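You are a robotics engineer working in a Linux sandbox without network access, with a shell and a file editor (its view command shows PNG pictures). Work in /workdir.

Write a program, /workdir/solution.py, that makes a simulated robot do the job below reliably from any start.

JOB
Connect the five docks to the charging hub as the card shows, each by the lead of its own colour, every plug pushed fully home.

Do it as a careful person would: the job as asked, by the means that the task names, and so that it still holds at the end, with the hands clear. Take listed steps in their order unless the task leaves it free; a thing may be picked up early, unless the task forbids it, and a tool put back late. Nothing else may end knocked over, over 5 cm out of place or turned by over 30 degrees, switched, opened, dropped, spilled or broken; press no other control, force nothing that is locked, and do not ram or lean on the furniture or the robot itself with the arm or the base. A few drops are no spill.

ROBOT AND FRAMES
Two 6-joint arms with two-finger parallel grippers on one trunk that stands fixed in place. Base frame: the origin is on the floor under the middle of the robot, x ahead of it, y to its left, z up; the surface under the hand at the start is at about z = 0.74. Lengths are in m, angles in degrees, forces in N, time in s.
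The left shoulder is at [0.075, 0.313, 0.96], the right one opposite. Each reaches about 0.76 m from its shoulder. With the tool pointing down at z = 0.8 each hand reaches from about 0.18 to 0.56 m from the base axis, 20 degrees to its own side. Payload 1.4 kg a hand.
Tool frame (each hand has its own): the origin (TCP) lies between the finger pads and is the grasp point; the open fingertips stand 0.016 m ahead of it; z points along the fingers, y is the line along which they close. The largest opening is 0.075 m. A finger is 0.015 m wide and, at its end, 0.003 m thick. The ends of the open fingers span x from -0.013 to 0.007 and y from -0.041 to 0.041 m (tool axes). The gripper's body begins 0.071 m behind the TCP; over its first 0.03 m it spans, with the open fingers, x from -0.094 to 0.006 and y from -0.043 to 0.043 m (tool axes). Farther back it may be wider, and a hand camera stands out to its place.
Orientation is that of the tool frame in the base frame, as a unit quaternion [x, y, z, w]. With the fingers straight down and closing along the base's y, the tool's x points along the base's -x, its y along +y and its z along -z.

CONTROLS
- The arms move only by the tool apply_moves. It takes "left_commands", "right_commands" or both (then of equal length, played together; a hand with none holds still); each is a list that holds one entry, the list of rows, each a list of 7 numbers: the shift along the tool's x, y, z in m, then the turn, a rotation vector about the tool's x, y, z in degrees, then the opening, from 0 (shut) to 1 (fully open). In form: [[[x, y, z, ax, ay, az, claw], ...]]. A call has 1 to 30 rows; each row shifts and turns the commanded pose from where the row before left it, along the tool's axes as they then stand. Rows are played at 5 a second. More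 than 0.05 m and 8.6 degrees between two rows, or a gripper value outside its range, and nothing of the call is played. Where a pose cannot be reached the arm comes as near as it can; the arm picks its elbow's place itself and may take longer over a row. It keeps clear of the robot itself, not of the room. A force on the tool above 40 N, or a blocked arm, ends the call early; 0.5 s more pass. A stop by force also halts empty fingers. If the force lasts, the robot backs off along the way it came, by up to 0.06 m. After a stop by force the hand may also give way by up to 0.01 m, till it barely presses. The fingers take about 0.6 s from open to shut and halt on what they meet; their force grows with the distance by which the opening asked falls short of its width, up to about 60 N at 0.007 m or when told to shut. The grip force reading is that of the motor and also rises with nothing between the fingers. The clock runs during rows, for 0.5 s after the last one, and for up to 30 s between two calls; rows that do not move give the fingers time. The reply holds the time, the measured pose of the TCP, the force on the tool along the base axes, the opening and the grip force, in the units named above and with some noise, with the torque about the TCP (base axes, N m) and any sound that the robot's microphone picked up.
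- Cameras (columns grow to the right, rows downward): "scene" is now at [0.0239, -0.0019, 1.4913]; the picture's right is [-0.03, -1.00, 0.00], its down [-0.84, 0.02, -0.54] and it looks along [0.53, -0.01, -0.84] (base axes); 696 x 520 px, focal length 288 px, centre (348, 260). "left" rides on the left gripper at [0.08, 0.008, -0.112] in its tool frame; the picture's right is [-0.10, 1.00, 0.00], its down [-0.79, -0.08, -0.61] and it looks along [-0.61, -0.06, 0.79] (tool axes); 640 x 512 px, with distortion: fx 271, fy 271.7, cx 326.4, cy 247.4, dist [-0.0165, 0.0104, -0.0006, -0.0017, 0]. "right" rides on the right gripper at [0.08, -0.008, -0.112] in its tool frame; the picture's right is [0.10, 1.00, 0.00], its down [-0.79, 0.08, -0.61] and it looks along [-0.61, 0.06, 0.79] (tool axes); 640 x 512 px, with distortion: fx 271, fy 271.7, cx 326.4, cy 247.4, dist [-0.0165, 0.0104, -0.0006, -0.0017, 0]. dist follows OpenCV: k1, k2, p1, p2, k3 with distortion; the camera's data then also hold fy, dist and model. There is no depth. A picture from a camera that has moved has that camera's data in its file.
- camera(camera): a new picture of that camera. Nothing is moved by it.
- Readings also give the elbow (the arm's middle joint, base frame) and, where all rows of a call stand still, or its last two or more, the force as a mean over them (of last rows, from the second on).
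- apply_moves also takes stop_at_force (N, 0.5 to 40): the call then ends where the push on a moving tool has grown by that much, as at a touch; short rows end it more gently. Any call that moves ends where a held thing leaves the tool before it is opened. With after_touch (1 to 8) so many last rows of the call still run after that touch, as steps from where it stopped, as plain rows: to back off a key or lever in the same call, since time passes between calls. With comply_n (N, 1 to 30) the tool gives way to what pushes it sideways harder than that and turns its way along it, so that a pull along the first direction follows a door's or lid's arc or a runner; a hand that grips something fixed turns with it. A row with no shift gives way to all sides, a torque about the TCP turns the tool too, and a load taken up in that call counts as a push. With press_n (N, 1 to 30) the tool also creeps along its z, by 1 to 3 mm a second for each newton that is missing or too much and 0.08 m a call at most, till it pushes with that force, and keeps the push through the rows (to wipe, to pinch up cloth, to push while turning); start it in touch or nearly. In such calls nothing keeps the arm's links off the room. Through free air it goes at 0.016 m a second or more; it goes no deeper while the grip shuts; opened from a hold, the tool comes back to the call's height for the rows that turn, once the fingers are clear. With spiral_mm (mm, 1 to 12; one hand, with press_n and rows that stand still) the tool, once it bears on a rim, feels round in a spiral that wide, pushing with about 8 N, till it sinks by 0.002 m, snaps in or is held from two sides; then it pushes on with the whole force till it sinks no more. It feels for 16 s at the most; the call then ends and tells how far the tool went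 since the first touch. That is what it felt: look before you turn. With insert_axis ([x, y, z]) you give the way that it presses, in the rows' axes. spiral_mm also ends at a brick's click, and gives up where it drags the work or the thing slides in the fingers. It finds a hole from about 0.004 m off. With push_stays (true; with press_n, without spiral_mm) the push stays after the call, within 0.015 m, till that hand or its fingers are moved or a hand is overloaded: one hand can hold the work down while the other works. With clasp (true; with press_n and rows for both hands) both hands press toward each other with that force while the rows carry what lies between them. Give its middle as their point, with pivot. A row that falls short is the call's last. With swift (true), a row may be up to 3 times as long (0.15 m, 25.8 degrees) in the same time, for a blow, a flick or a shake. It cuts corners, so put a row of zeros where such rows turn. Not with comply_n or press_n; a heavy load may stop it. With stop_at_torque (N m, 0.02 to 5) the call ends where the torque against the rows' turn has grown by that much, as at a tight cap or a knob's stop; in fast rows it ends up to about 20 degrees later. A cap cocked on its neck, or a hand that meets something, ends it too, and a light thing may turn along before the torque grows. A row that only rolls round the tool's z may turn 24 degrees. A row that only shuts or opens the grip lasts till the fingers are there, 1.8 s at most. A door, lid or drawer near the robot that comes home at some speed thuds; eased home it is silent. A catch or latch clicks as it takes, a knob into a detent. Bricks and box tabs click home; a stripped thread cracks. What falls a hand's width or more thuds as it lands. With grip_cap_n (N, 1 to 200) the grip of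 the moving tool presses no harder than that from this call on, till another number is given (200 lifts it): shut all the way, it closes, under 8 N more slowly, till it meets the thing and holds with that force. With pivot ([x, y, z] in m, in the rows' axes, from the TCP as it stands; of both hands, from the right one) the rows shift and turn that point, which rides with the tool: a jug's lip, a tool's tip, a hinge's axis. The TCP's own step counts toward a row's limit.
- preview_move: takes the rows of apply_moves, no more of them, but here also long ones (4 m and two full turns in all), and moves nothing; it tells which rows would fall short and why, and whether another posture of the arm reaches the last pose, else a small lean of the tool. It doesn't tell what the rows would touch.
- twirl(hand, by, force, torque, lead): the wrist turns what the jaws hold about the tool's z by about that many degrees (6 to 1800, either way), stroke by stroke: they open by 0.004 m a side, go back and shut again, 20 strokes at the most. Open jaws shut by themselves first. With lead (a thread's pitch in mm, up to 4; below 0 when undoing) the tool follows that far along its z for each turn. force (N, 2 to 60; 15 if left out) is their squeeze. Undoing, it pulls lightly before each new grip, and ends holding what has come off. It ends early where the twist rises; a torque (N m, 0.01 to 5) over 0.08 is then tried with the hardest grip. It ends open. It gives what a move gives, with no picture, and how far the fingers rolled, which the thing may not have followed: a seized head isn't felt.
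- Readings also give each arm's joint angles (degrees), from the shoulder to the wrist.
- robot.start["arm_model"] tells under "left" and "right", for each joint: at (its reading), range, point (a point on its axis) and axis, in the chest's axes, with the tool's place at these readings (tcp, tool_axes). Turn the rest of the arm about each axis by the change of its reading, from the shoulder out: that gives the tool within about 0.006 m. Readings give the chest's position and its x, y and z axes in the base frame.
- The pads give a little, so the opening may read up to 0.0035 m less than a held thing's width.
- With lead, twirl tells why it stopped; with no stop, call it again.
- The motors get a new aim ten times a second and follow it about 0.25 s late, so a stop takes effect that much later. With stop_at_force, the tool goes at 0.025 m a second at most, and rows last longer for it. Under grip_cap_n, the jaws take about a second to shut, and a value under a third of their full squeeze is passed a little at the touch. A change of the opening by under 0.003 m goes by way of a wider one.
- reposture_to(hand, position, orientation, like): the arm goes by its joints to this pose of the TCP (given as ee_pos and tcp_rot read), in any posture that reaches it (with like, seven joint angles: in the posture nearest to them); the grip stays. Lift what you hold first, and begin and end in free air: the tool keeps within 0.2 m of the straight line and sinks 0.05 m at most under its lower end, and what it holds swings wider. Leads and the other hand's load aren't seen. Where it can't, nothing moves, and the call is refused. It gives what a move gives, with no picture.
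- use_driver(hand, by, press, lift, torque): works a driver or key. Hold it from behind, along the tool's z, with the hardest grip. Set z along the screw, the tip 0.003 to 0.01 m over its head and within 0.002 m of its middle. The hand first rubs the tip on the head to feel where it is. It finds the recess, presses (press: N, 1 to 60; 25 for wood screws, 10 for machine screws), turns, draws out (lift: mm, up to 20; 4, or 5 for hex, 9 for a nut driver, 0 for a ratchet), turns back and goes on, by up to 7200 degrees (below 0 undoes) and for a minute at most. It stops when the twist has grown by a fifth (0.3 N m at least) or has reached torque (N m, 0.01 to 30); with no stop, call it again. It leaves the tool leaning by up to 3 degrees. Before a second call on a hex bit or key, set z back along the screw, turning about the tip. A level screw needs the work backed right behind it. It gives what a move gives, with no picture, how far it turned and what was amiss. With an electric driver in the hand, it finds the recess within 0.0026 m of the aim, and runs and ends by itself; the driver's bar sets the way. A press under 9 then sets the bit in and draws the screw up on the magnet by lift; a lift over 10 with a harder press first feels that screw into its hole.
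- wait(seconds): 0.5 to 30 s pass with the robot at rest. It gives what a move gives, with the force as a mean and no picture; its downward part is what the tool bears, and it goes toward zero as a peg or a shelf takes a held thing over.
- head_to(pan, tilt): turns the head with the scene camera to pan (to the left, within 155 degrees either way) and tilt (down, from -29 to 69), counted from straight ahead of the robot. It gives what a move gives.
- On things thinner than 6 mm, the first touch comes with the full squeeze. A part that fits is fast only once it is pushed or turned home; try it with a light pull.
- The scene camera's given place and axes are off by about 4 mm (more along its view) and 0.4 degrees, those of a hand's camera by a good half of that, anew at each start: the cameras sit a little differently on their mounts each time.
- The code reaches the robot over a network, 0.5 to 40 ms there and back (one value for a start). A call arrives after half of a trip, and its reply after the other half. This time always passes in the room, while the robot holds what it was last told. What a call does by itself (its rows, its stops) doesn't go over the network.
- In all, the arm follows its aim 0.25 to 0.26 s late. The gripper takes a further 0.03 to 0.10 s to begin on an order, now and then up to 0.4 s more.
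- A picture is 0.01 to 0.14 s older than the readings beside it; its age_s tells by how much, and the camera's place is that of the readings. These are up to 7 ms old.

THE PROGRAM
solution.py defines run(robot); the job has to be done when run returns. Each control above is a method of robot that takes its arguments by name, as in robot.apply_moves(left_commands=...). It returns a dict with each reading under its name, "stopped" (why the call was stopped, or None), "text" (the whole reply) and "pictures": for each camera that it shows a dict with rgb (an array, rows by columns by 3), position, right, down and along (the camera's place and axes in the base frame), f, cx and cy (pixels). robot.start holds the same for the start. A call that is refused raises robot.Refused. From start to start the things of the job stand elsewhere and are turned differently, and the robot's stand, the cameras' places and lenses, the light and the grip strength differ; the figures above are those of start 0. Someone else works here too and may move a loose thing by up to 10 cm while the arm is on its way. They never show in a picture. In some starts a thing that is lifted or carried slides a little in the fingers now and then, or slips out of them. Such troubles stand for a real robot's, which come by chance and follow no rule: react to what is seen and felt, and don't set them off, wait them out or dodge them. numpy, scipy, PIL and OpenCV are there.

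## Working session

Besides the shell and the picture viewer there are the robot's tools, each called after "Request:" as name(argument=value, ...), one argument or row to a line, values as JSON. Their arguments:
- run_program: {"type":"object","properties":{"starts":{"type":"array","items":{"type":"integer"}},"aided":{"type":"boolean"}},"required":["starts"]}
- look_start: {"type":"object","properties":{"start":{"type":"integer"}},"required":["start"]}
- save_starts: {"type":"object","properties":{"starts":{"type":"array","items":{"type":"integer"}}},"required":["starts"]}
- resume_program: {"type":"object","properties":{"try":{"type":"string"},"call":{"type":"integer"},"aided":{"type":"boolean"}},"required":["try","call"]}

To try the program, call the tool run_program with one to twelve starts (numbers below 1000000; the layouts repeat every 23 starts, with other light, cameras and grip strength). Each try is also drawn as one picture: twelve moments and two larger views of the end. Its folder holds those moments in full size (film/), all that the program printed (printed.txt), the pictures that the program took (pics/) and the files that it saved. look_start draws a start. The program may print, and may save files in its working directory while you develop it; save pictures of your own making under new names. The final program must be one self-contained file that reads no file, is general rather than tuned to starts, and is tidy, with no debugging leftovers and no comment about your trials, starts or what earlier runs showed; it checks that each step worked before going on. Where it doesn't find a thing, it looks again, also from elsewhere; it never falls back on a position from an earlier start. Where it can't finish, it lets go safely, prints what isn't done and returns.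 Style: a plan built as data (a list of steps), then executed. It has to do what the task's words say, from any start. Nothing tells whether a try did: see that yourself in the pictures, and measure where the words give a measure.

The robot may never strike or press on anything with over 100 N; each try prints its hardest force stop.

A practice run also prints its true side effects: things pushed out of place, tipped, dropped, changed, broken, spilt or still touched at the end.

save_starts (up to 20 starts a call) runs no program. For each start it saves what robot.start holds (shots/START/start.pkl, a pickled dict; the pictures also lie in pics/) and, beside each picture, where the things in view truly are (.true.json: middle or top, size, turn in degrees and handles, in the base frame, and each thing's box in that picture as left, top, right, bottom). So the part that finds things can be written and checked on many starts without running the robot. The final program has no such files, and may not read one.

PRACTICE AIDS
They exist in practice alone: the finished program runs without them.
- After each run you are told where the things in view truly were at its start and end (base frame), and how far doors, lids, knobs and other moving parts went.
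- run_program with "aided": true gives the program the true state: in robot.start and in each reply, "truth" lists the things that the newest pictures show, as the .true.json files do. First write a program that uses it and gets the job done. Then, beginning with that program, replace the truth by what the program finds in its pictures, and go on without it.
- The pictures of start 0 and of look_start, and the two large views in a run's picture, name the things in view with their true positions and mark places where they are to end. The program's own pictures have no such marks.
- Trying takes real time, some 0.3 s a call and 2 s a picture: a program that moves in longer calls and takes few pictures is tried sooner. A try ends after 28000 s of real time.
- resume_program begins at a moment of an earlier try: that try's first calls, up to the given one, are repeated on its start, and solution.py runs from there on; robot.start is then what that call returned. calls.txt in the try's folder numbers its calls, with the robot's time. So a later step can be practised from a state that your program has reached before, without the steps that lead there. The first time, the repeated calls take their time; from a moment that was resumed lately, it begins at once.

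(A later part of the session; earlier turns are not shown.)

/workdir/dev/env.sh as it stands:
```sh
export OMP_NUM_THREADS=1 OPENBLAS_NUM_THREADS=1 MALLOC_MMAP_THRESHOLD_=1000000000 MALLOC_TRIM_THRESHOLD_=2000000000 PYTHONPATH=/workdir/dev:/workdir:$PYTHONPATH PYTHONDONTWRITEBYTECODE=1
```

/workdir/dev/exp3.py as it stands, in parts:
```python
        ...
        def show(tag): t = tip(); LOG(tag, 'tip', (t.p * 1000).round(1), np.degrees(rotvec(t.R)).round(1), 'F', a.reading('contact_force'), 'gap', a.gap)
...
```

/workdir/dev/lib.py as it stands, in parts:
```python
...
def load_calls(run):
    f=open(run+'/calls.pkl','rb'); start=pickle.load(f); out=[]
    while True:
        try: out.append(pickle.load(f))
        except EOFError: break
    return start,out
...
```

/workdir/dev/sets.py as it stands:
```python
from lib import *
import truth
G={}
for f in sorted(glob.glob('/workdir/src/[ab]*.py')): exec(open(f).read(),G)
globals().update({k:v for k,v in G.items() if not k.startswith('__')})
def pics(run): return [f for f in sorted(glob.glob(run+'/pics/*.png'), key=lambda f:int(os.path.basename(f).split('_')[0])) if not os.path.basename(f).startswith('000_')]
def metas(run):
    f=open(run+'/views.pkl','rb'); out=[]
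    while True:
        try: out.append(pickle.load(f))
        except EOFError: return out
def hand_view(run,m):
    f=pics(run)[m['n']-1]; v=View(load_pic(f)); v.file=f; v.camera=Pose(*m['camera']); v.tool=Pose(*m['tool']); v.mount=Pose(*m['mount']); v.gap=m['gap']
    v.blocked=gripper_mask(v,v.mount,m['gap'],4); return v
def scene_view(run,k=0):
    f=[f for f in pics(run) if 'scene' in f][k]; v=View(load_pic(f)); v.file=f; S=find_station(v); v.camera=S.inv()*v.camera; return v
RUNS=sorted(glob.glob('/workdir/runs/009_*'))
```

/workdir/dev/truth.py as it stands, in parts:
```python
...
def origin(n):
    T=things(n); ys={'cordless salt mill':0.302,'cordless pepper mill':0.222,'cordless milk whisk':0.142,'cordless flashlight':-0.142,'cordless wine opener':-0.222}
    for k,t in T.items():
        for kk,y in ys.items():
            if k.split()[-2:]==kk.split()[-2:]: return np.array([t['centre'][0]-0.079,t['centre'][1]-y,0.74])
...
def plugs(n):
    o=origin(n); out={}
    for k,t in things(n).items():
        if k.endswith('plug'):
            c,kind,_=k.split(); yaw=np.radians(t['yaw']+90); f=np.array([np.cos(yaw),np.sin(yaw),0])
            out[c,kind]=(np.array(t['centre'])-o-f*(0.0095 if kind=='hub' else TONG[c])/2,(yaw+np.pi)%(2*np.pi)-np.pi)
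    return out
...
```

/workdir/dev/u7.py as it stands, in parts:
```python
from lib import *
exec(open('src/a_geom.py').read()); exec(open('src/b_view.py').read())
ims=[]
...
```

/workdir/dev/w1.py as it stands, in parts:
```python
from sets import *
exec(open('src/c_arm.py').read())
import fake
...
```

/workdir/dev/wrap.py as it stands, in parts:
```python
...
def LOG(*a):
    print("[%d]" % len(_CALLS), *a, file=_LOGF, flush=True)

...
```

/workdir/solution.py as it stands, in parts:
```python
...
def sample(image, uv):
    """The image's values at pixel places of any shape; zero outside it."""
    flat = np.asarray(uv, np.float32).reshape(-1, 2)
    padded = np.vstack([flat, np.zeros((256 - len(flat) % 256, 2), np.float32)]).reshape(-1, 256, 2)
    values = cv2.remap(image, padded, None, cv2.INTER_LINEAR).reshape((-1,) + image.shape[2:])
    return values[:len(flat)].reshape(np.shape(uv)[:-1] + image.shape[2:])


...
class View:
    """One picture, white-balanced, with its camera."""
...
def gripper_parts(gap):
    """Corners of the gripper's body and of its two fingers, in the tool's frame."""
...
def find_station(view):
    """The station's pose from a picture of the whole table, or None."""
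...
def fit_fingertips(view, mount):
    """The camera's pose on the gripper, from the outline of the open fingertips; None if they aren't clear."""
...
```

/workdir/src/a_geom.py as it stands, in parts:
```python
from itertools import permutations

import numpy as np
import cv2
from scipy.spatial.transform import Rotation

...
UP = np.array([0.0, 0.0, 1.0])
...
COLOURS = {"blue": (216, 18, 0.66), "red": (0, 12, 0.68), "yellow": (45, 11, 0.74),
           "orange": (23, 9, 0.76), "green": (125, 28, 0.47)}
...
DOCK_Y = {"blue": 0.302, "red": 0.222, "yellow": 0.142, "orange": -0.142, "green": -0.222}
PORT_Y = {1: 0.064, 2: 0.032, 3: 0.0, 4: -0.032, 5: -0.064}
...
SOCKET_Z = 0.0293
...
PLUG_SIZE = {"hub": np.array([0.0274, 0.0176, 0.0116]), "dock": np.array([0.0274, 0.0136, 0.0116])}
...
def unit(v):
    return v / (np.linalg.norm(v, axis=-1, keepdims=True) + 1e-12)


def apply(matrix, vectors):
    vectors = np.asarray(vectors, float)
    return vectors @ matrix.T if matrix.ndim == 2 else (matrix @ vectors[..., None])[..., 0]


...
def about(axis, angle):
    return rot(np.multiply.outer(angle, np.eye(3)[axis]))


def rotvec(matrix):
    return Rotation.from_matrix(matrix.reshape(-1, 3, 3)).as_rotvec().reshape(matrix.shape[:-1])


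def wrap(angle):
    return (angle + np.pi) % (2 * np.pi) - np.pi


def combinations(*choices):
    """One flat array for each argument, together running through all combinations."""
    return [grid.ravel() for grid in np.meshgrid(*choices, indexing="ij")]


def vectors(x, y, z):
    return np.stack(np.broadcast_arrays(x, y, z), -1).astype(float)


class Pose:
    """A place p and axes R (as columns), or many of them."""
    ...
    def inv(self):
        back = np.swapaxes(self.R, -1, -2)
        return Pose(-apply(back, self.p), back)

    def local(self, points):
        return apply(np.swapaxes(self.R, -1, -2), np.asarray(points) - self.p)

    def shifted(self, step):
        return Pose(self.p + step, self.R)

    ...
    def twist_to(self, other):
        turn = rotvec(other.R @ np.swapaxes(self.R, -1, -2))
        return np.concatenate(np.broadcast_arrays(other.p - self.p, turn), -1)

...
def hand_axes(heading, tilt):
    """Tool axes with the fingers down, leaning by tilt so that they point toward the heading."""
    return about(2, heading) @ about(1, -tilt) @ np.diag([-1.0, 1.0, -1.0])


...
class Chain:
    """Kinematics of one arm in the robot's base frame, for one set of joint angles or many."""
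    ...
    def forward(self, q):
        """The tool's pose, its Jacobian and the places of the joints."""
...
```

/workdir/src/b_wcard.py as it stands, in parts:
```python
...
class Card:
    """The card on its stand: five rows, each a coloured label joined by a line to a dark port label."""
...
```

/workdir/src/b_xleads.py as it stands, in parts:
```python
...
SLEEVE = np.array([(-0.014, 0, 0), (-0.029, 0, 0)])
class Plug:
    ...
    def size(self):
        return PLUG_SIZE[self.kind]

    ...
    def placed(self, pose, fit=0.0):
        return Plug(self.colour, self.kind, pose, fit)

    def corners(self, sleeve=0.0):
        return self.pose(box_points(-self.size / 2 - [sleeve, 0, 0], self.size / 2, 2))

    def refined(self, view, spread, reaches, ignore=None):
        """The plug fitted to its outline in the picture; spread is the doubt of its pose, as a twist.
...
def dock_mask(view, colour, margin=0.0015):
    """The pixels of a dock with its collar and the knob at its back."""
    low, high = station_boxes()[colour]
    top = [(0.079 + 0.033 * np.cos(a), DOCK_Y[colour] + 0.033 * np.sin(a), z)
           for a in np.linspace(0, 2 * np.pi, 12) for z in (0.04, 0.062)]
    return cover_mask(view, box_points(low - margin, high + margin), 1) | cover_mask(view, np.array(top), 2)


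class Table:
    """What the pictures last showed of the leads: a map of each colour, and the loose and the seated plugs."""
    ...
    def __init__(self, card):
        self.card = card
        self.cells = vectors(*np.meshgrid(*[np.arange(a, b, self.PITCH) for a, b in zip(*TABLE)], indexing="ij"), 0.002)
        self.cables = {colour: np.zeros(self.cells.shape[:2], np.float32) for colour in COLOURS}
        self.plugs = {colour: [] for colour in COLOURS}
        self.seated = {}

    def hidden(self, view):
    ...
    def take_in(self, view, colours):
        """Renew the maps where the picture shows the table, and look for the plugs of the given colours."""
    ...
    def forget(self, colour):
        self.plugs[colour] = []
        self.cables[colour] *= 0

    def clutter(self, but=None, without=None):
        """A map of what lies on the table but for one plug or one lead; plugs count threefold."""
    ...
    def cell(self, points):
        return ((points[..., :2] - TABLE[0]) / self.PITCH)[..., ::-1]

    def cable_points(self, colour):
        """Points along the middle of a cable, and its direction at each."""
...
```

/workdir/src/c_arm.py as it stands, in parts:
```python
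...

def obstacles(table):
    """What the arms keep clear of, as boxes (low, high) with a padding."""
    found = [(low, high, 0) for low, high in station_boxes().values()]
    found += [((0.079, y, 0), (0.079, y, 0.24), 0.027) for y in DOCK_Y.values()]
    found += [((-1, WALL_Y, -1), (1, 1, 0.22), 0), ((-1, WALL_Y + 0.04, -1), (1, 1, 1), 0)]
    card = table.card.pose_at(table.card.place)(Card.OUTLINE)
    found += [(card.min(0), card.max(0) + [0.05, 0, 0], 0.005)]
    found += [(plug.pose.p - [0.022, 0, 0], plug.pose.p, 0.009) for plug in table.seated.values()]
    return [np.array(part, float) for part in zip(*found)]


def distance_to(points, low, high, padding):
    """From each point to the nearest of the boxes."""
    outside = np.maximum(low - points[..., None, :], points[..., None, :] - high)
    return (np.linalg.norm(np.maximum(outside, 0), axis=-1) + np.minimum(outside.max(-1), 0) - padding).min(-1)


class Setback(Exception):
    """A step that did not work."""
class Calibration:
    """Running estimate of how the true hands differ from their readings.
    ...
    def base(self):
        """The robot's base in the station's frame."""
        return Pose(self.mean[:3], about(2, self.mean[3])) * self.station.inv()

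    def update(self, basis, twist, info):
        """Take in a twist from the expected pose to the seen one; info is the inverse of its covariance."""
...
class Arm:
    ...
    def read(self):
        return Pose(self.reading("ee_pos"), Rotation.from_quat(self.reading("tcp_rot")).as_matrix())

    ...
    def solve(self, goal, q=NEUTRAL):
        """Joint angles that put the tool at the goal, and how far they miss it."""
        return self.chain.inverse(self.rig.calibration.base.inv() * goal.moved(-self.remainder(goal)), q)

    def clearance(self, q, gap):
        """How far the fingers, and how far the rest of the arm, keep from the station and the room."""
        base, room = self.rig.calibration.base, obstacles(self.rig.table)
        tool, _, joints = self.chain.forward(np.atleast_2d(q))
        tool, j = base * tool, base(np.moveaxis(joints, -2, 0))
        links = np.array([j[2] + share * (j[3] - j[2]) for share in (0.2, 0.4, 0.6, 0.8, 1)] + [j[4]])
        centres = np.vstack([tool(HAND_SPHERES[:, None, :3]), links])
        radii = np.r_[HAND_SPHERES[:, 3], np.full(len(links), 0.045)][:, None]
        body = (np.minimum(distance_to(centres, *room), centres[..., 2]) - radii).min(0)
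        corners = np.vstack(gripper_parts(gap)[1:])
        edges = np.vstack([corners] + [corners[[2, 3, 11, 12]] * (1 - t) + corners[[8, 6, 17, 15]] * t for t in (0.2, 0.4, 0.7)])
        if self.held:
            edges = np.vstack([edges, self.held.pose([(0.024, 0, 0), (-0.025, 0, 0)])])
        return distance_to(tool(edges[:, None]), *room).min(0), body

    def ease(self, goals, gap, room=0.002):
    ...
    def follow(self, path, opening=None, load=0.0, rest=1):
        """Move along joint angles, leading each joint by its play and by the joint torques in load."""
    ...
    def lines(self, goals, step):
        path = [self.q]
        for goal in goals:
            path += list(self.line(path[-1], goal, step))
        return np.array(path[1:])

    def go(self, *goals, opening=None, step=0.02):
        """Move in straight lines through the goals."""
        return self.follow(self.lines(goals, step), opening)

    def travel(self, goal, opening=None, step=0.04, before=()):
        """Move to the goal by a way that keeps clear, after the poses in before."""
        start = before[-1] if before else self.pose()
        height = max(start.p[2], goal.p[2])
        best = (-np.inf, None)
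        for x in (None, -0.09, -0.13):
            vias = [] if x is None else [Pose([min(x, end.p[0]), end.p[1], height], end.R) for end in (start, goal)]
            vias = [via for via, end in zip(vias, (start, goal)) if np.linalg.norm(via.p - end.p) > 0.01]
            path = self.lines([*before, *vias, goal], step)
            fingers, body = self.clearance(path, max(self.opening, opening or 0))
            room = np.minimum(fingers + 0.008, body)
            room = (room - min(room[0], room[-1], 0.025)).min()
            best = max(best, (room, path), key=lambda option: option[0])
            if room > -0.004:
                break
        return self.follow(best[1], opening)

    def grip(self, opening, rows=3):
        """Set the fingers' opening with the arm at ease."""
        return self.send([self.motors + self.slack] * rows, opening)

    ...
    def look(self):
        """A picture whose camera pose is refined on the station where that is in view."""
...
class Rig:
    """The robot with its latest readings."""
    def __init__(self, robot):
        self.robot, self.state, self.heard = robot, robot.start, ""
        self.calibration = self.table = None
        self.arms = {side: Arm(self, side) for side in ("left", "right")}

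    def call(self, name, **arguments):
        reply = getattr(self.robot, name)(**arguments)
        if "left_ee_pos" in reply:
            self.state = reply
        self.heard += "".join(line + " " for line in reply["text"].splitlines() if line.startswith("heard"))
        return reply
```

```bash
cd /workdir; . dev/env.sh; cat > src/d_plan.py <<'E'


# ---------------------------------------------------------------- choosing a grip

# purpose is "insert", "shift" (lay the plug down at the poses in way) or "drag" (pull the cable along them).
Hold = namedtuple("Hold", "cost arm pose opening purpose way")
NO_HOLD = Hold(np.inf, None, None, None, None, None)
FRONT_CORNER, REAR_CORNER = np.array([-0.013, 0, 0.016]), np.array([0.007, 0, 0.016])
HOVER = 0.035 * UP
TILTS = np.radians([20, 25, 30, 35, 40])


def grip_pose(point, heading, tilt, ahead, height):
    """The hand with its fingertips reaching that far ahead of the point, and down to that height."""
    axes = hand_axes(heading, tilt)
    place = point + about(2, heading)[..., 0] * np.asarray(ahead)[..., None] - apply(axes, FRONT_CORNER)
    place[..., 2] = height - apply(axes, REAR_CORNER)[..., 2]
    return Pose(place, axes)


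def price(ease):
    return np.where(ease > 0, 2 * (1 - ease) ** 2, np.inf)


class Planner:
    """Finds the best grip for bringing one plug nearer to its socket."""

    def __init__(self, rig, colour, kind, socket):
        self.rig, self.table = rig, rig.table
        self.colour, self.kind, self.socket = colour, kind, socket
        self.failed = []

    def choose(self):
        plug = self.table.plug(self.colour, self.kind)
        best = NO_HOLD
        for least, search in ((0, self.to_insert), (2.5, self.to_shift), (3.5, self.to_drag)):
            if best.cost > least and (plug or search == self.to_drag):
                for arm in self.rig.arms.values():
                    hold = search(arm, plug)
                    if hold.cost + least < best.cost:
                        best = hold._replace(cost=hold.cost + least)
        return best

    def anchor(self):
        """The lead's other plug, if that is seated."""
        return next((plug for (colour, _), plug in self.table.seated.items() if colour == self.colour), None)

    def grip_cost(self, arm, poses, widths, openings, clutter):
        """The cost of going down on these poses: reach, room, things under the fingers, earlier failures."""
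        cost = price(np.minimum(arm.ease(poses, openings), arm.ease(poses.shifted(HOVER), openings)))
        along, share, side = combinations(np.linspace(-0.009, 0.009, 4), np.linspace(0, 1, 4), (-1, 1))
        across = side[:, None] * (widths / 2 + 0.004 + share[:, None] * (openings - widths) / 2)
        under = poses(vectors(along[:, None], across, 0.016))
        cost = cost + 4 * sample(clutter, self.table.cell(under)).mean(0)
        for pose in self.failed:
            cost = cost + 1.5 * np.exp(-((pose.twist_to(poses) / np.repeat([0.02, 0.25], 3)) ** 2).sum(-1))
        apart = np.linalg.norm(arm.pose().twist_to(poses.shifted(HOVER)) * Chain.SCALE, axis=-1)
        return cost + 0.3 * np.minimum(apart / 0.04, 1) + 0.2 * (arm is not self.rig.active)

    def plug_grips(self, arm, plug, turns, tilts):
        """Grips on the plug, the hand turned from it by turns; with their openings, tilts and costs."""
        turn, tilt = combinations(turns, tilts)
        skew = np.abs(np.sin(turn))
        bottom = np.clip(plug.corners()[:, 2].mean() - np.abs(plug.pose.R[2]) @ plug.size / 2, 0, 0.006)
        poses = grip_pose(plug.pose.p, plug.pose.yaw + turn, tilt, np.full(len(turn), 0.007), bottom + 0.001)
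        widths = plug.width + 0.7 * plug.size[0] * skew
        openings = widths + 0.013
        cost = self.grip_cost(arm, poses, widths, openings, self.table.clutter(but=plug))
        return poses, openings, tilt, cost + 4 * skew + np.abs(tilt - 0.47)

    def socket_cost(self, arm):
        """For each tilt, the cost of this arm's pushing the plug home."""
        poses = grip_pose(self.socket.p, 0 * TILTS, TILTS, 0 * TILTS, SOCKET_Z - 0.005)
        return price(arm.ease(poses, 0.018, room=-1))

    def to_insert(self, arm, plug):
        at_socket = self.socket_cost(arm)
        if plug.on_side or np.isinf(at_socket).all():
            return NO_HOLD
        poses, openings, tilt, cost = self.plug_grips(arm, plug, np.radians(np.arange(-30, 31, 10)), TILTS)
        cost += at_socket[np.searchsorted(TILTS, tilt)]
        best = cost.argmin()
        return Hold(cost[best], arm, poses[best], openings[best], "insert", None)

    def to_shift(self, arm, plug):
        turns = np.radians(np.r_[-30:31:15, 150:211:15])
        poses, openings, _, costs = self.plug_grips(arm, plug, turns, np.radians([0, 10, 20, 30, 40]))
        if np.isinf(costs).all():
            return NO_HOLD
        spots, spot_cost = self.resting_places(plug)
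        best = NO_HOLD
        for i in np.argsort(costs)[:5]:
            heading = np.arctan2(-poses[i].R[0, 1], poses[i].R[1, 1])
            heading += np.pi * (np.cos(heading - plug.pose.yaw) < 0)
            held = Pose(plug.pose.p, about(2, heading)).inv() * poses[i]
            leans = [(roll, rise) for roll in (-1, 1) for rise in (0.008, 0.02)] if plug.on_side else [(0, 0.001)]
            for roll, rise in leans:
                ends = (spots * Pose(R=about(0, roll)) * held).shifted(rise * UP)
                cost = (costs[i] + spot_cost + 20 * rise
                        + price(np.minimum(arm.ease(ends, openings[i]), arm.ease(ends.shifted(HOVER), openings[i]))))
                if len(cost) and cost.min() < best.cost:
                    best = Hold(cost.min(), arm, poses[i], openings[i], "shift", [ends[cost.argmin()]])
        return best

    def resting_places(self, plug):
        """The best free places from which an arm could take the plug straight to its socket, with their costs."""
        x, y, heading = combinations((-0.13, -0.1, -0.07), np.arange(-0.45, 0.55, 0.025), np.radians(np.arange(-90, 91, 22.5)))
        places = vectors(x, y, plug.pose.p[2])
        cost = np.full(len(x), np.inf)
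        for arm in self.rig.arms.values():
            at_socket = self.socket_cost(arm)
            if np.isfinite(at_socket).any():
                tilt = np.full(len(x), TILTS[(at_socket + np.abs(TILTS - 0.47)).argmin()])
                ease = np.min([arm.ease(grip_pose(places, heading + doubt, tilt, 0 * x + 0.007, 0.001), 0.032)
                               for doubt in (-0.25, 0.25)], 0)
                cost = np.minimum(cost, price(ease) + at_socket.min())
        crowd = cv2.GaussianBlur(self.table.clutter(but=plug), (0, 0), 6)
        way = places - plug.pose.p
        length = np.linalg.norm(way, axis=1)
        trailing = (unit(way) * about(2, heading)[..., 0]).sum(1) * np.minimum(length / 0.15, 1)
        cost += 5 * sample(crowd, self.table.cell(places)) + length + 0.2 * np.abs(wrap(heading - plug.pose.yaw)) - 0.3 * trailing
        if self.anchor():
            cost[np.linalg.norm(places - self.anchor().pose.p, axis=1) > 0.4] = np.inf
        best = np.argsort(cost)[:min(120, np.isfinite(cost).sum())]
        return Pose(places, about(2, heading))[best], cost[best] + 0.2

    def cable_lengths(self, points, plug):
        """Roughly how much cable there is between each point and the wanted plug."""
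        other = self.anchor() or next(iter(self.table.plugs[self.colour]), None)
        if not (plug or other):
            return np.zeros(len(points))
        nodes = np.vstack([(plug or other).pose(SLEEVE[1]), points])
        gaps = np.linalg.norm(nodes[:, None] - nodes, axis=-1)
        lengths = dijkstra(gaps * np.clip(gaps / 0.008, 1, 6) + 1e-6, indices=0)[1:]
        return lengths if plug else lengths.max() - lengths

    def to_drag(self, arm, plug):
        points, headings = self.table.cable_points(self.colour)
        if len(points) < 3:
            return NO_HOLD
        lengths = self.cable_lengths(points, plug)
        free = np.ones(len(points), bool)
        for other in self.table.plugs[self.colour]:
            free &= np.linalg.norm(points - other.pose.p, axis=1) > 0.035
        if self.anchor():
            free &= np.linalg.norm(points - self.anchor().pose.p, axis=1) > 0.12
        if not free.any():
            return NO_HOLD
        i, turn, tilt = combinations(np.nonzero(free)[0], np.radians([-25, 0, 25, 155, 180, 205]), np.radians([15, 30, 42]))
        keep = np.abs(wrap(headings[i] + turn)) < 1.8
        i, turn, tilt = i[keep], turn[keep], tilt[keep]
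        poses = grip_pose(points[i], headings[i] + turn, tilt, 0.02 * np.cos(tilt) - 0.004, -0.001)
        widths = np.full(len(i), 0.006)
        cost = self.grip_cost(arm, poses, widths, widths + 0.012, self.table.clutter())
        cost += 4 * lengths[i] + np.abs(np.sin(turn)) + 0.5 * np.abs(tilt - 0.4)
        for best in np.argsort(cost)[:min(20, np.isfinite(cost).sum())]:
            steps = self.drag_steps(points[i[best]], (plug.pose.p if plug else points[lengths.argmin()]), lengths[i[best]])
            way = Pose(poses[best].p + steps, np.tile(poses[best].R, (len(steps), 1, 1)))
            for tilt in (None, 0.4, 0.1):
                if tilt:
                    way.R[-1] = hand_axes(0.5 * wrap(headings[i[best]] + turn[best]), tilt)
                    way.p[-1] = grip_pose(points[i[best]] + steps[-1], 0.0, tilt, 0.015, 0.003).p
                if arm.ease(way, 0.018).min() > 0:
                    return Hold(cost[best], arm, poses[best], 0.018, "drag", [way[k] for k in range(len(steps))])
        return NO_HOLD

    @staticmethod
    def drag_steps(point, end, length):
        """Shifts of a pinched point that bring the cable's end out beside the station and then to the front."""
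        beside = end[0] > 0 or not -0.26 < end[1] < 0.34
        goal = np.array([-0.07, 0.43 if end[1] > 0 else -0.36, 0]) if beside else np.array([-0.11, end[1], 0])
        pull = (goal - end) * [1, 1, 0]
        pull += unit(pull) * 0.25 * length + unit((point - end) * [1, 1, 0]) * max(0.0, 0.07 - np.linalg.norm(pull))
        target = np.clip(point + pull, [-0.15, -0.49, 0], [0.3, 0.57, 1]) - point
        if beside:
            target[1] = np.sign(end[1]) * max(np.sign(end[1]) * target[1], np.abs(goal[1]) - np.abs(point[1]))
        return np.array([target * [0.25, 0.8, 0] + 0.02 * UP, target * [1, 1, 0] + 0.004 * UP])
E
cat > src/e_job.py <<'E'


# ---------------------------------------------------------------- the job

# From where each hand looks over the table: its place and tilt, and the middle of what it sees well.
LOOKOUTS = [("left", (-0.11, 0.37, 0.17), 0, (-0.1, 0.37)), ("left", (0.04, 0.47, 0.16), 22, (0.13, 0.42)),
            ("left", (-0.11, 0.14, 0.17), 0, (-0.1, 0.14)), ("right", (-0.11, -0.3, 0.17), 0, (-0.1, -0.3)),
            ("right", (0.04, -0.4, 0.16), 22, (0.13, -0.35)), ("right", (-0.11, -0.07, 0.17), 0, (-0.1, -0.07))]
# Sideways and upward offsets for successive tries at a socket.
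NUDGES = np.array([(0, 0), (0, 0), (0, -0.0015), (0, 0.0015), (0.0015, 0), (-0.0015, 0)])


class Job:
    def __init__(self, robot):
        self.rig = Rig(robot)
        self.table = self.ports = None

    def socket(self, colour, kind):
        return Pose([0, PORT_Y[self.ports[colour]] if kind == "hub" else DOCK_Y[colour], SOCKET_Z])

    # Getting to know the scene

    def park(self, side):
        self.rig.arms[side].park()
        self.rig.active = None

    def find_scene(self):
        for pan, tilt in ((0, 58), (-10, 50), (10, 64), (0, 45)):
            self.rig.call("head_to", pan=pan, tilt=tilt)
            view = View(self.rig.call("camera", camera="scene")["pictures"]["scene"])
            station = find_station(view)
            if station:
                view.camera = station.inv() * view.camera
                card = Card(view)
                if card.match > 0.45:
                    card.read(view)
                    self.rig.calibration = Calibration(station)
                    self.rig.table = self.table = Table(card)
                    return
        raise Setback("the charging station and its card were not found")

    def use(self, arm):
        """Clear the other arm away."""
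        if self.rig.active not in (None, arm):
            self.rig.active.park()
        self.rig.active = arm
        return arm

    def calibrate(self, side):
        arm = self.use(self.rig.arms[side])
        mount = None
        for y in (0.06, 0.12, 0.0, 0.18):
            arm.travel(Pose([-0.12, 0.02 + arm.sign * y, 0.05], hand_axes(0, np.radians(20))), 0.075)
            if not mount:
                mount = fit_fingertips(View(self.rig.call("camera", camera=side)["pictures"][side]), arm.mount)
                arm.mount = mount or arm.mount
            if arm.look().fixed and mount:
                return
        raise Setback(f"the {side} hand's camera could not be calibrated")

    def look_over(self, lookout, colours=COLOURS):
        side, place, tilt, _ = lookout
        arm = self.use(self.rig.arms[side])
        arm.travel(Pose(place, hand_axes(0, np.radians(tilt))), 0)
        view = arm.look()
        self.table.take_in(view, colours)
        if not self.table.card.ports():
            self.table.card.read(view)
        LOG("seen", self.table.show())
        return view

    def read_card(self):
        card = self.table.card
        for y in (0.0, 0.08, -0.08, 0.16):
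            if card.ports():
                break
            arm = self.use(self.rig.arms["right" if card.place[1] + y < 0.15 else "left"])
            arm.travel(Pose([-0.08, card.place[1] + y - 0.03, 0.2], hand_axes(0, np.radians(25))), 0)
            card.read(arm.look())
        self.ports = card.ports()
        if not self.ports:
            raise Setback("the card could not be read")

    # Connecting one plug

    def connect(self, colour, kind, tries=6):
        planner = Planner(self.rig, colour, kind, self.socket(colour, kind))
        for _ in range(tries):
            if (colour, kind) in self.table.seated or (colour, planner.kind) in self.table.seated:
                return
            hold = None
            try:
                hold = self.approach(planner)
                LOG("hold", colour, kind, hold.purpose, hold.arm.side, "cost %.1f" % hold.cost, hold.pose.p, "tilt %.0f" % np.degrees(np.arccos(-hold.pose.R[2, 2])), "heading %.0f" % np.degrees(np.arctan2(-hold.pose.R[0, 1], hold.pose.R[1, 1])), [w.p for w in hold.way or []])
                self.take(hold, planner)
                {"insert": self.insert, "shift": self.shift, "drag": self.drag}[hold.purpose](hold, planner)
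            except Setback as setback:
                print(f"{colour} {kind} plug: {setback}")
                if hold:
                    planner.failed.append(hold.pose)
                self.let_go()

    def search(self, planner, near):
        """Look for the plug from one place after another, beginning near where it is thought to be."""
        side = self.rig.active and self.rig.active.side
        for lookout in sorted(LOOKOUTS, key=lambda out: np.linalg.norm(out[3] - near[:2]) + 0.1 * (out[0] != side)):
            self.look_over(lookout, [planner.colour])
            if self.table.plug(planner.colour, planner.kind):
                return

    def approach(self, planner):
        """Hover over the best grip, looking and choosing anew until the choice stands."""
        colour, kind = planner.colour, planner.kind
        searched = False
        for _ in range(6):
            plug = self.table.plug(colour, kind)
            hold = planner.choose() if plug or searched else NO_HOLD
            if not searched and hold.purpose in (None, "drag"):
                self.search(planner, plug.pose.p if plug else self.table.last_seen[colour])
                hold, searched = planner.choose(), True
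            if not hold.purpose:
                break
            arm = self.use(hold.arm)
            hover = hold.pose.shifted(HOVER)
            arm.travel(hover, hold.opening, lift=0.07)
            self.table.take_in(arm.look(), [colour])
            LOG("hover", hold.purpose, self.table.show(colour))
            if plug and not self.table.plug(colour, kind):
                self.table.last_seen[colour], searched = plug.pose.p, False
                continue
            hold = planner.choose()
            if hold.arm is arm and np.linalg.norm(hover.twist_to(hold.pose.shifted(HOVER)) * Chain.SCALE) < 0.035:
                return hold
        raise Setback("no grip on it was found")

    def take(self, hold, planner):
        """Go down, close the fingers and check what they hold."""
        arm, plug = hold.arm, self.table.plug(planner.colour, planner.kind)
        arm.go(hold.pose.shifted(0.022 * UP), hold.pose, opening=hold.opening, step=0.012)
        off = hold.pose.local(arm.pose().p)
        if abs(off[1]) > 0.0025 or np.linalg.norm(off) > 0.0035:
            LOG("   again", off * 1000)
            arm.go(hold.pose.shifted(0.014 * UP), hold.pose, step=0.012)
        if arm.pose().p[2] > hold.pose.p[2] + 0.007:
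            raise Setback("the fingers landed on something")
        arm.grip(0, 4)
        LOG("took", "gap %.1f" % (arm.gap * 1000), (arm.pose().p - hold.pose.p) * 1000)
        self.table.last_seen[planner.colour] = hold.pose.p
        if hold.purpose == "drag":
            if arm.gap < 0.0012:
                raise Setback("the fingers missed the cable")
            return
        tool = arm.pose()
        side = tool.R[:, 1] * np.sign(tool.R[:, 1] @ np.cross(UP, plug.pose.R[:, 0]))
        ahead = unit(np.cross(side, UP))
        arm.held = plug.placed(tool.inv() * Pose(plug.pose.p, np.c_[ahead, side, np.cross(ahead, side)]))
        arm.held.pose.p[1] = 0
        if hold.purpose == "shift":
            if arm.gap < 0.008:
                raise Setback("the fingers missed it")
            return
        kinds = [kind for kind, size in PLUG_SIZE.items() if abs(arm.gap + 0.0005 - size[1]) < 0.0011]
        if not kinds or (planner.colour, kinds[0]) in self.table.seated:
            raise Setback(f"the fingers closed to {arm.gap * 1000:.1f} mm, which is not its width")
        arm.held.kind = kinds[0]

    def check_hold(self, arm):
        """Look where the plug sits in the fingers."""
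        if abs(arm.gap + 0.0005 - arm.held.size[1]) > 0.0015:
            raise Setback("it slipped from the fingers")
        view = arm.look()
        guess = view.tool * arm.held.pose
        modes = np.diag([0.003, 0.0006, 0.002, 0.015, 0.08, 0.015]) @ np.kron(np.eye(2), guess.R.T)
        ignore = dock_mask(view, arm.held.colour)
        seen = max((arm.held.placed(guess * Pose([slid, 0, 0])).refined(view, modes.T @ modes, (6, 3, 2), ignore)
                    for slid in (0, -0.005, 0.005)), key=lambda plug: plug.fit)
        LOG("held", "fit %.2f" % seen.fit, guess.local(seen.pose.p) * 1000, np.degrees(rotvec(guess.R.T @ seen.pose.R)), "front %.1f" % (seen.pose.local(view.tool(FRONT_CORNER))[0] * 1000), "rear z %.1f" % (seen.pose.local(view.tool(REAR_CORNER))[2] * 1000))
        if seen.fit < 0.35:
            raise Setback("it is not seen in the fingers")
        arm.held.pose = view.tool.inv() * seen.pose
        front, rear = seen.pose.local(view.tool(np.array([FRONT_CORNER, REAR_CORNER])))
        if not (-0.001 < front[0] < 0.012 and rear[2] < 0.002):
            raise Setback("it sits badly in the fingers")

    def insert(self, hold, planner):
        arm, plug = hold.arm, hold.arm.held
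        socket = self.socket(plug.colour, plug.kind)
        self.table.forget(plug.colour)
        arm.go(hold.pose.shifted(0.02 * UP))
        self.check_hold(arm)

        def at(depth, sideways=0.0, up=0.0):
            """The hand's pose with the tongue's tip that deep in the socket."""
            return socket.shifted([depth - plug.tongue - plug.size[0] / 2, sideways, up]) * plug.pose.inv()

        arm.travel(at(-0.06, up=0.025), step=0.025, lift=0.065)
        for nudge in NUDGES:
            arm.go(at(-0.06, up=0.004))
            self.check_hold(arm)
            arm.go(at(-0.025, *nudge), at(-0.007, *nudge), step=0.012)
            arm.look()
            for _ in range(3):
                off = at(-0.007, *nudge).p - arm.pose().p
                LOG("front", off * 1000)
                if np.linalg.norm(off[1:]) < 0.0012:
                    break
                arm.go(at(-0.02, *nudge), at(-0.007, *nudge), step=0.008)
            if self.push(arm, at, nudge):
                break
            arm.go(at(-0.012, *nudge), step=0.008)
        else:
            raise Setback("it did not go into its socket")
        arm.grip(plug.size[1] + 0.008)
        arm.held = None
        self.table.seated[plug.colour, plug.kind] = plug.placed(socket.shifted([-plug.size[0] / 2, 0, 0]))
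        arm.go(arm.pose().shifted([-0.006, 0, 0.025]), step=0.01)
        arm.travel(Pose([-0.11, socket.p[1], 0.17], hand_axes(0, 0)), before=[arm.pose().shifted([-0.03, 0, 0.03])])
        arm.grip(0, 2)
        self.table.take_in(arm.look(), COLOURS)
        LOG("SEATED", plug.colour, plug.kind, self.table.show())

    def push(self, arm, at, nudge):
        """Push harder step by step until the plug snaps home, then ease off."""
        plug = arm.held
        self.rig.heard = ""
        arm.go(at(0.002, *nudge), step=0.004)

        def press(force):
            depth = arm.pose().p[0] - at(0).p[0]
            q = arm.solve(at(min(depth + 0.003, plug.tongue + 0.002), *nudge), arm.q)[0]
            tool, jac, _ = arm.chain.forward(q)
            push = self.rig.calibration.base.R[0] * force
            arm.follow([q], load=jac.T @ np.r_[push, np.cross(tool.R @ plug.pose.p, push)] + 1e-9, rest=2)
            return arm.pose().p - at(0, *nudge).p

        for force in (3, 6, 9, 12, 15, 18, 21):
            tip = press(force)
            LOG("   push", force, tip * 1000, self.rig.heard)
            if "snap" in self.rig.heard or np.linalg.norm(tip[1:]) > 0.007 or tip[0] > plug.tongue + 0.004 + 0.0005 * force:
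                break
        for share in (0.5, 0):
            tip = press(force * share)
        LOG("   ease", tip * 1000, self.rig.heard)
        return self.rig.heard.rfind("snap") > self.rig.heard.rfind("pop")

    def shift(self, hold, planner):
        arm, end = hold.arm, hold.way[0]
        self.table.forget(planner.colour)
        self.table.last_seen[planner.colour] = end.p
        arm.travel(end.shifted(HOVER), step=0.025, lift=0.06)
        arm.go(end, step=0.012)
        self.release(arm, hold.opening)

    def drag(self, hold, planner):
        arm, end = hold.arm, hold.way[-1]
        self.table.forget(planner.colour)
        self.table.last_seen[planner.colour] = (end.p + hold.pose.p * 0.4) / 1.4
        arm.go(hold.pose.shifted(0.015 * UP), *hold.way[:-1], end.shifted(0.016 * UP), end, step=0.02)
        LOG("dragged", "gap %.1f" % (arm.gap * 1000))
        self.release(arm, hold.opening)

    @staticmethod
    def release(arm, opening):
        arm.grip(opening)
        arm.held = None
        arm.go(arm.pose().shifted(HOVER), step=0.012)

    def let_go(self):
        """Lay down whatever the hand holds, clear of the station, and lift the hand."""
        arm = self.rig.active
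        if arm is None:
            return
        tool = arm.pose()
        if arm.held and arm.gap > 0.008 and tool.p[2] > 0.028:
            self.table.forget(arm.held.colour)
            back = min(-0.1 - tool.p[0], 0) if -0.27 < tool.p[1] < 0.35 else 0
            sink = max(0.003 - tool(REAR_CORNER)[2], 0.001 - (tool * arm.held.pose)(arm.held.placed(Pose()).corners())[:, 2].min())
            arm.go(tool.shifted([back, 0, 0]), tool.shifted([back, 0, sink]), step=0.012)
        if arm.held:
            self.table.last_seen[arm.held.colour] = arm.pose().p
        if arm.pose().p[2] < 0.07:
            self.release(arm, max(arm.opening, arm.gap + 0.01) if arm.opening == 0 else arm.opening)
        arm.held = None

    def nearness(self, colour):
        return min((plug.pose.p[0] for plug in self.table.plugs[colour]), default=1)


def run(robot):
    job = Job(robot)
    preparation = [(job.park, "left"), (job.park, "right"), (job.find_scene,),
                   (job.calibrate, "right"), (job.look_over, LOOKOUTS[4]), (job.look_over, LOOKOUTS[3]),
                   (job.calibrate, "left"), (job.look_over, LOOKOUTS[1]), (job.look_over, LOOKOUTS[0]),
                   (job.read_card,)]
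    for step, *arguments in preparation:
        step(*arguments)
    plan = [(job.connect, colour, kind) for colour in sorted(COLOURS, key=job.nearness) for kind in ("dock", "hub")]
    for step, *arguments in plan * 2:
        step(*arguments)
    for side in ("left", "right"):
        job.park(side)
    job.rig.call("camera", camera="scene")
    print("seated", len(job.table.seated))
E
python - <<'E'
s=open('src/a_geom.py').read()
s=s.replace("from itertools import permutations\n","from collections import namedtuple\nfrom itertools import permutations\n").replace("from scipy.spatial.transform","from scipy.sparse.csgraph import dijkstra\nfrom scipy.spatial.transform")
open('src/a_geom.py','w').write(s)
s=open('src/b_xleads.py').read()
s=s.replace('''        self.seated = {}
''','''        self.last_seen = {colour: np.array([-0.1, y, 0]) for colour, y in DOCK_Y.items()}
        self.seated = {}
''')
s=s.replace('''        self.plugs[colour] = []
        self.cables[colour] *= 0
''','''        self.plugs[colour] = []
        self.cables[colour] *= 0
''')
open('src/b_xleads.py','w').write(s)
s=open('src/c_arm.py').read()
a=s.index('    def travel('); b=s.index('    def grip(')
s=s[:a]+'''    def travel(self, goal, opening=None, step=0.04, lift=0.0, before=()):
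        """Move to the goal by a way that keeps clear, after the poses in before; long ways run above lift."""
        start = before[-1] if before else self.pose()
        height = max(start.p[2], goal.p[2], lift * (np.linalg.norm((goal.p - start.p)[:2]) > 0.04))
        best, failure = (-np.inf, None), None
        for limit in (1, -0.1, -0.135):
            vias = [Pose([min(limit, end.p[0]), end.p[1], height], end.R) for end in (start, goal)]
            if limit == 1 and min(start.p[2], goal.p[2]) >= lift:
                vias = []
            vias = [via for via, end in zip(vias, (start, goal)) if np.linalg.norm(via.p - end.p) > 0.008]
            try:
                path = self.lines([*before, *vias, goal], step)
            except Setback as setback:
                failure = setback
                continue
            fingers, body = self.clearance(path, max(self.opening, opening or 0))
            room = np.minimum(fingers + 0.008, body)
            room = (room - min(room[0], room[-1], 0.025)).min()
            best = max(best, (room, path), key=lambda option: option[0])
            if room > -0.004:
                break
        if best[1] is None:
            raise failure
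        LOG("travel", self.side, goal.p.round(3), len(best[1]), "room %.0f" % (best[0] * 1000)) if best[0] < -0.004 else None
        return self.follow(best[1], opening)

'''+s[b:]
s=s.replace("self.calibration = self.table = None","self.calibration = self.table = self.active = None")
s=s.replace('''        corners = np.vstack(gripper_parts(gap)[1:])
        edges = np.vstack([corners] + [corners[[2, 3, 11, 12]] * (1 - t) + corners[[8, 6, 17, 15]] * t for t in (0.2, 0.4, 0.7)])
        if self.held:
            edges = np.vstack([edges, self.held.pose([(0.024, 0, 0), (-0.025, 0, 0)])])
        return distance_to(tool(edges[:, None]), *room).min(0), body
''','''        finger = FINGER_POINTS[:, None] + vectors(0, np.atleast_1d(gap) / 2, 0)
        points = [tool(finger), tool(finger * [1, -1, 1])]
        if self.held:
            points.append(tool(self.held.pose([(0.024, 0, 0), (-0.025, 0, 0)])[:, None]))
        return distance_to(np.vstack(points), *room).min(0), body
''')
s=s.replace('''

def obstacles(''','''# Points along the outer edges of a finger when the gripper is shut.
FINGER_POINTS = np.array([(x, y, z) for z, y, front in ((0.016, 0.003, -0.013), (0.004, 0.006, -0.02), (-0.008, 0.009, -0.028),
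                                                        (-0.025, 0.014, -0.038), (-0.06, 0.025, -0.06))
                          for x in (0.007, front)])


def obstacles(''')
open('src/c_arm.py','w').write(s)
s=open('dev/wrap.py').read()
s+='''
def _show(self, only=None):
    return " ".join("%s%s%s%.0f(%.0f,%.0f,z%.0f,a%.0f)" % (c[0], p.kind[0], "S" * bool(p.on_side), p.fit * 100, *(p.pose.p * 1000), np.degrees(p.pose.yaw)) for c, ps in self.plugs.items() for p in ps if only in (None, c))
Table.show = _show
_print = print
def print(*a, **k):
    if not k: LOG("PRINT", *a)
    _print(*a, **k)
'''
open('dev/wrap.py','w').write(s)
E
cat > dev/build.sh <<'E'
cd /workdir; cat src/*.py dev/wrap.py > solution.py; python -m pyflakes solution.py 2>/dev/null; python -c "import ast;ast.parse(open('solution.py').read())"
E
sh dev/build.sh
cat > dev/w3.py <<'E'
# offline: plans on the surveyed layouts
from sets import *
import time,sys
for f in ('c_arm','d_plan'): exec(open(f'/workdir/src/{f}.py').read(),G)
G['LOG']=lambda *a:None
globals().update({k:v for k,v in G.items() if not k.startswith('__')})
ports={'blue': 2, 'red': 1, 'yellow': 4, 'green': 5, 'orange': 3}
for r in RUNS:
    n=int(r.split('start')[1])
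    if len(sys.argv)>1 and str(n) not in sys.argv[1:]: continue
    class F: start=load_calls(r)[0]
    rig=Rig(F); rig.calibration=Calibration(Pose(truth.origin(n))); T=rig.table=Table(Card(scene_view(r)))
    for k,m in enumerate(metas(r)):
        if k%3: T.take_in(hand_view(r,m),COLOURS)
    t=time.time(); s=''
    for c in COLOURS:
        for kind in ('dock','hub'):
            h=Planner(rig,c,kind,Pose([0,PORT_Y[ports[c]] if kind=='hub' else DOCK_Y[c],SOCKET_Z])).choose()
            s+=f' {c[0]}{kind[0]}:'+('NONE' if not h.purpose else f'{h.purpose[0]}{h.arm.side[0].upper()}{h.cost:.1f}'+('' if h.purpose=='insert' else '(%.0f,%.0f>%.0f,%.0f)'%(*h.pose.p[:2]*100,*h.way[-1].p[:2]*100)))
    print(n,s,'%.0fs'%(time.time()-t))
E
python dev/w3.py
```

```text
46  bd:iL2.7 bh:iL0.6 rd:dL5.8(18,50>-16,57) rh:dL5.2(19,38>-9,49) yd:iL0.6 yh:iL0.5 od:iR3.8 oh:iR1.4 gd:iR2.1 gh:iR2.4 10s
47  bd:iL1.5 bh:iL0.5 rd:dL4.8(16,44>-16,45) rh:iL1.6 yd:iL0.6 yh:iL0.6 od:iR3.0 oh:iR1.8 gd:iR1.9 gh:iR1.9 4s
48  bd:iL1.5 bh:iL0.6 rd:dL6.2(19,45>-16,57) rh:dL5.7(19,45>-9,57) yd:iL0.6 yh:sL3.5(-15,42>-8,11) od:dR5.2(10,-39>-13,-41) oh:sR4.5(5,-37>-7,-11) gd:iR2.6 gh:iR3.0 16s
50  bd:iL0.6 bh:iL0.5 rd:dL5.1(22,41>-16,46) rh:dL5.0(22,41>-7,47) yd:iL0.8 yh:iL0.6 od:dR4.7(10,-37>-16,-39) oh:iR0.7 gd:iR2.0 gh:iR2.1 6s
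53  bd:iL0.6 bh:iL0.5 rd:dL4.6(11,43>-15,49) rh:iL1.3 yd:iL0.6 yh:iL0.6 od:iR1.6 oh:iR1.3 gd:iR2.0 gh:iR2.2 3s
54  bd:iL0.6 bh:iL0.5 rd:dL5.1(19,44>-16,45) rh:iL2.8 yd:sL3.7(-1,40>-11,16) yh:iL1.8 od:dR5.3(20,-37>-16,-49) oh:dR4.8(15,-35>-14,-49) gd:iR0.6 gh:sR3.6(-5,-30>-8,-13) 25s
58  bd:iL0.6 bh:iL0.5 rd:iL1.3 rh:iL0.5 yd:iL0.6 yh:iL0.8 od:dR4.9(10,-35>-16,-40) oh:iR1.5 gd:iR0.6 gh:iR0.5 2s
60  bd:iL0.6 bh:iL0.5 rd:dL5.2(19,41>-16,48) rh:iL2.8 yd:iL0.6 yh:iL1.1 od:dR4.8(15,-34>-16,-39) oh:iR2.1 gd:iR0.6 gh:iR0.5 9s
63  bd:iL0.6 bh:iL0.5 rd:dL4.7(15,39>-13,50) rh:iL3.8 yd:iL1.9 yh:iL2.2 od:iR2.0 oh:iR0.6 gd:iR1.9 gh:iR1.9 6s
64  bd:iL0.6 bh:iL0.8 rd:dL4.7(17,43>-15,46) rh:iL1.9 yd:iL2.9 yh:sL3.5(-11,28>-8,11) od:dR4.7(11,-38>-14,-41) oh:dR4.5(8,-44>-7,-44) gd:iR1.3 gh:iR1.3 18s
66  bd:iL1.4 bh:iL1.6 rd:dL4.8(12,46>-16,47) rh:iL2.6 yd:iL1.3 yh:iL1.0 od:dR6.3(21,-36>-16,-49) oh:dR5.4(21,-36>-6,-49) gd:iR0.6 gh:iR0.5 9s
68  bd:iL2.0 bh:iL2.9 rd:dL6.0(19,44>-16,57) rh:dL5.5(19,44>-12,57) yd:iL1.3 yh:iL1.2 od:iR0.9 oh:iR0.5 gd:iR1.1 gh:iR0.5 9s
```

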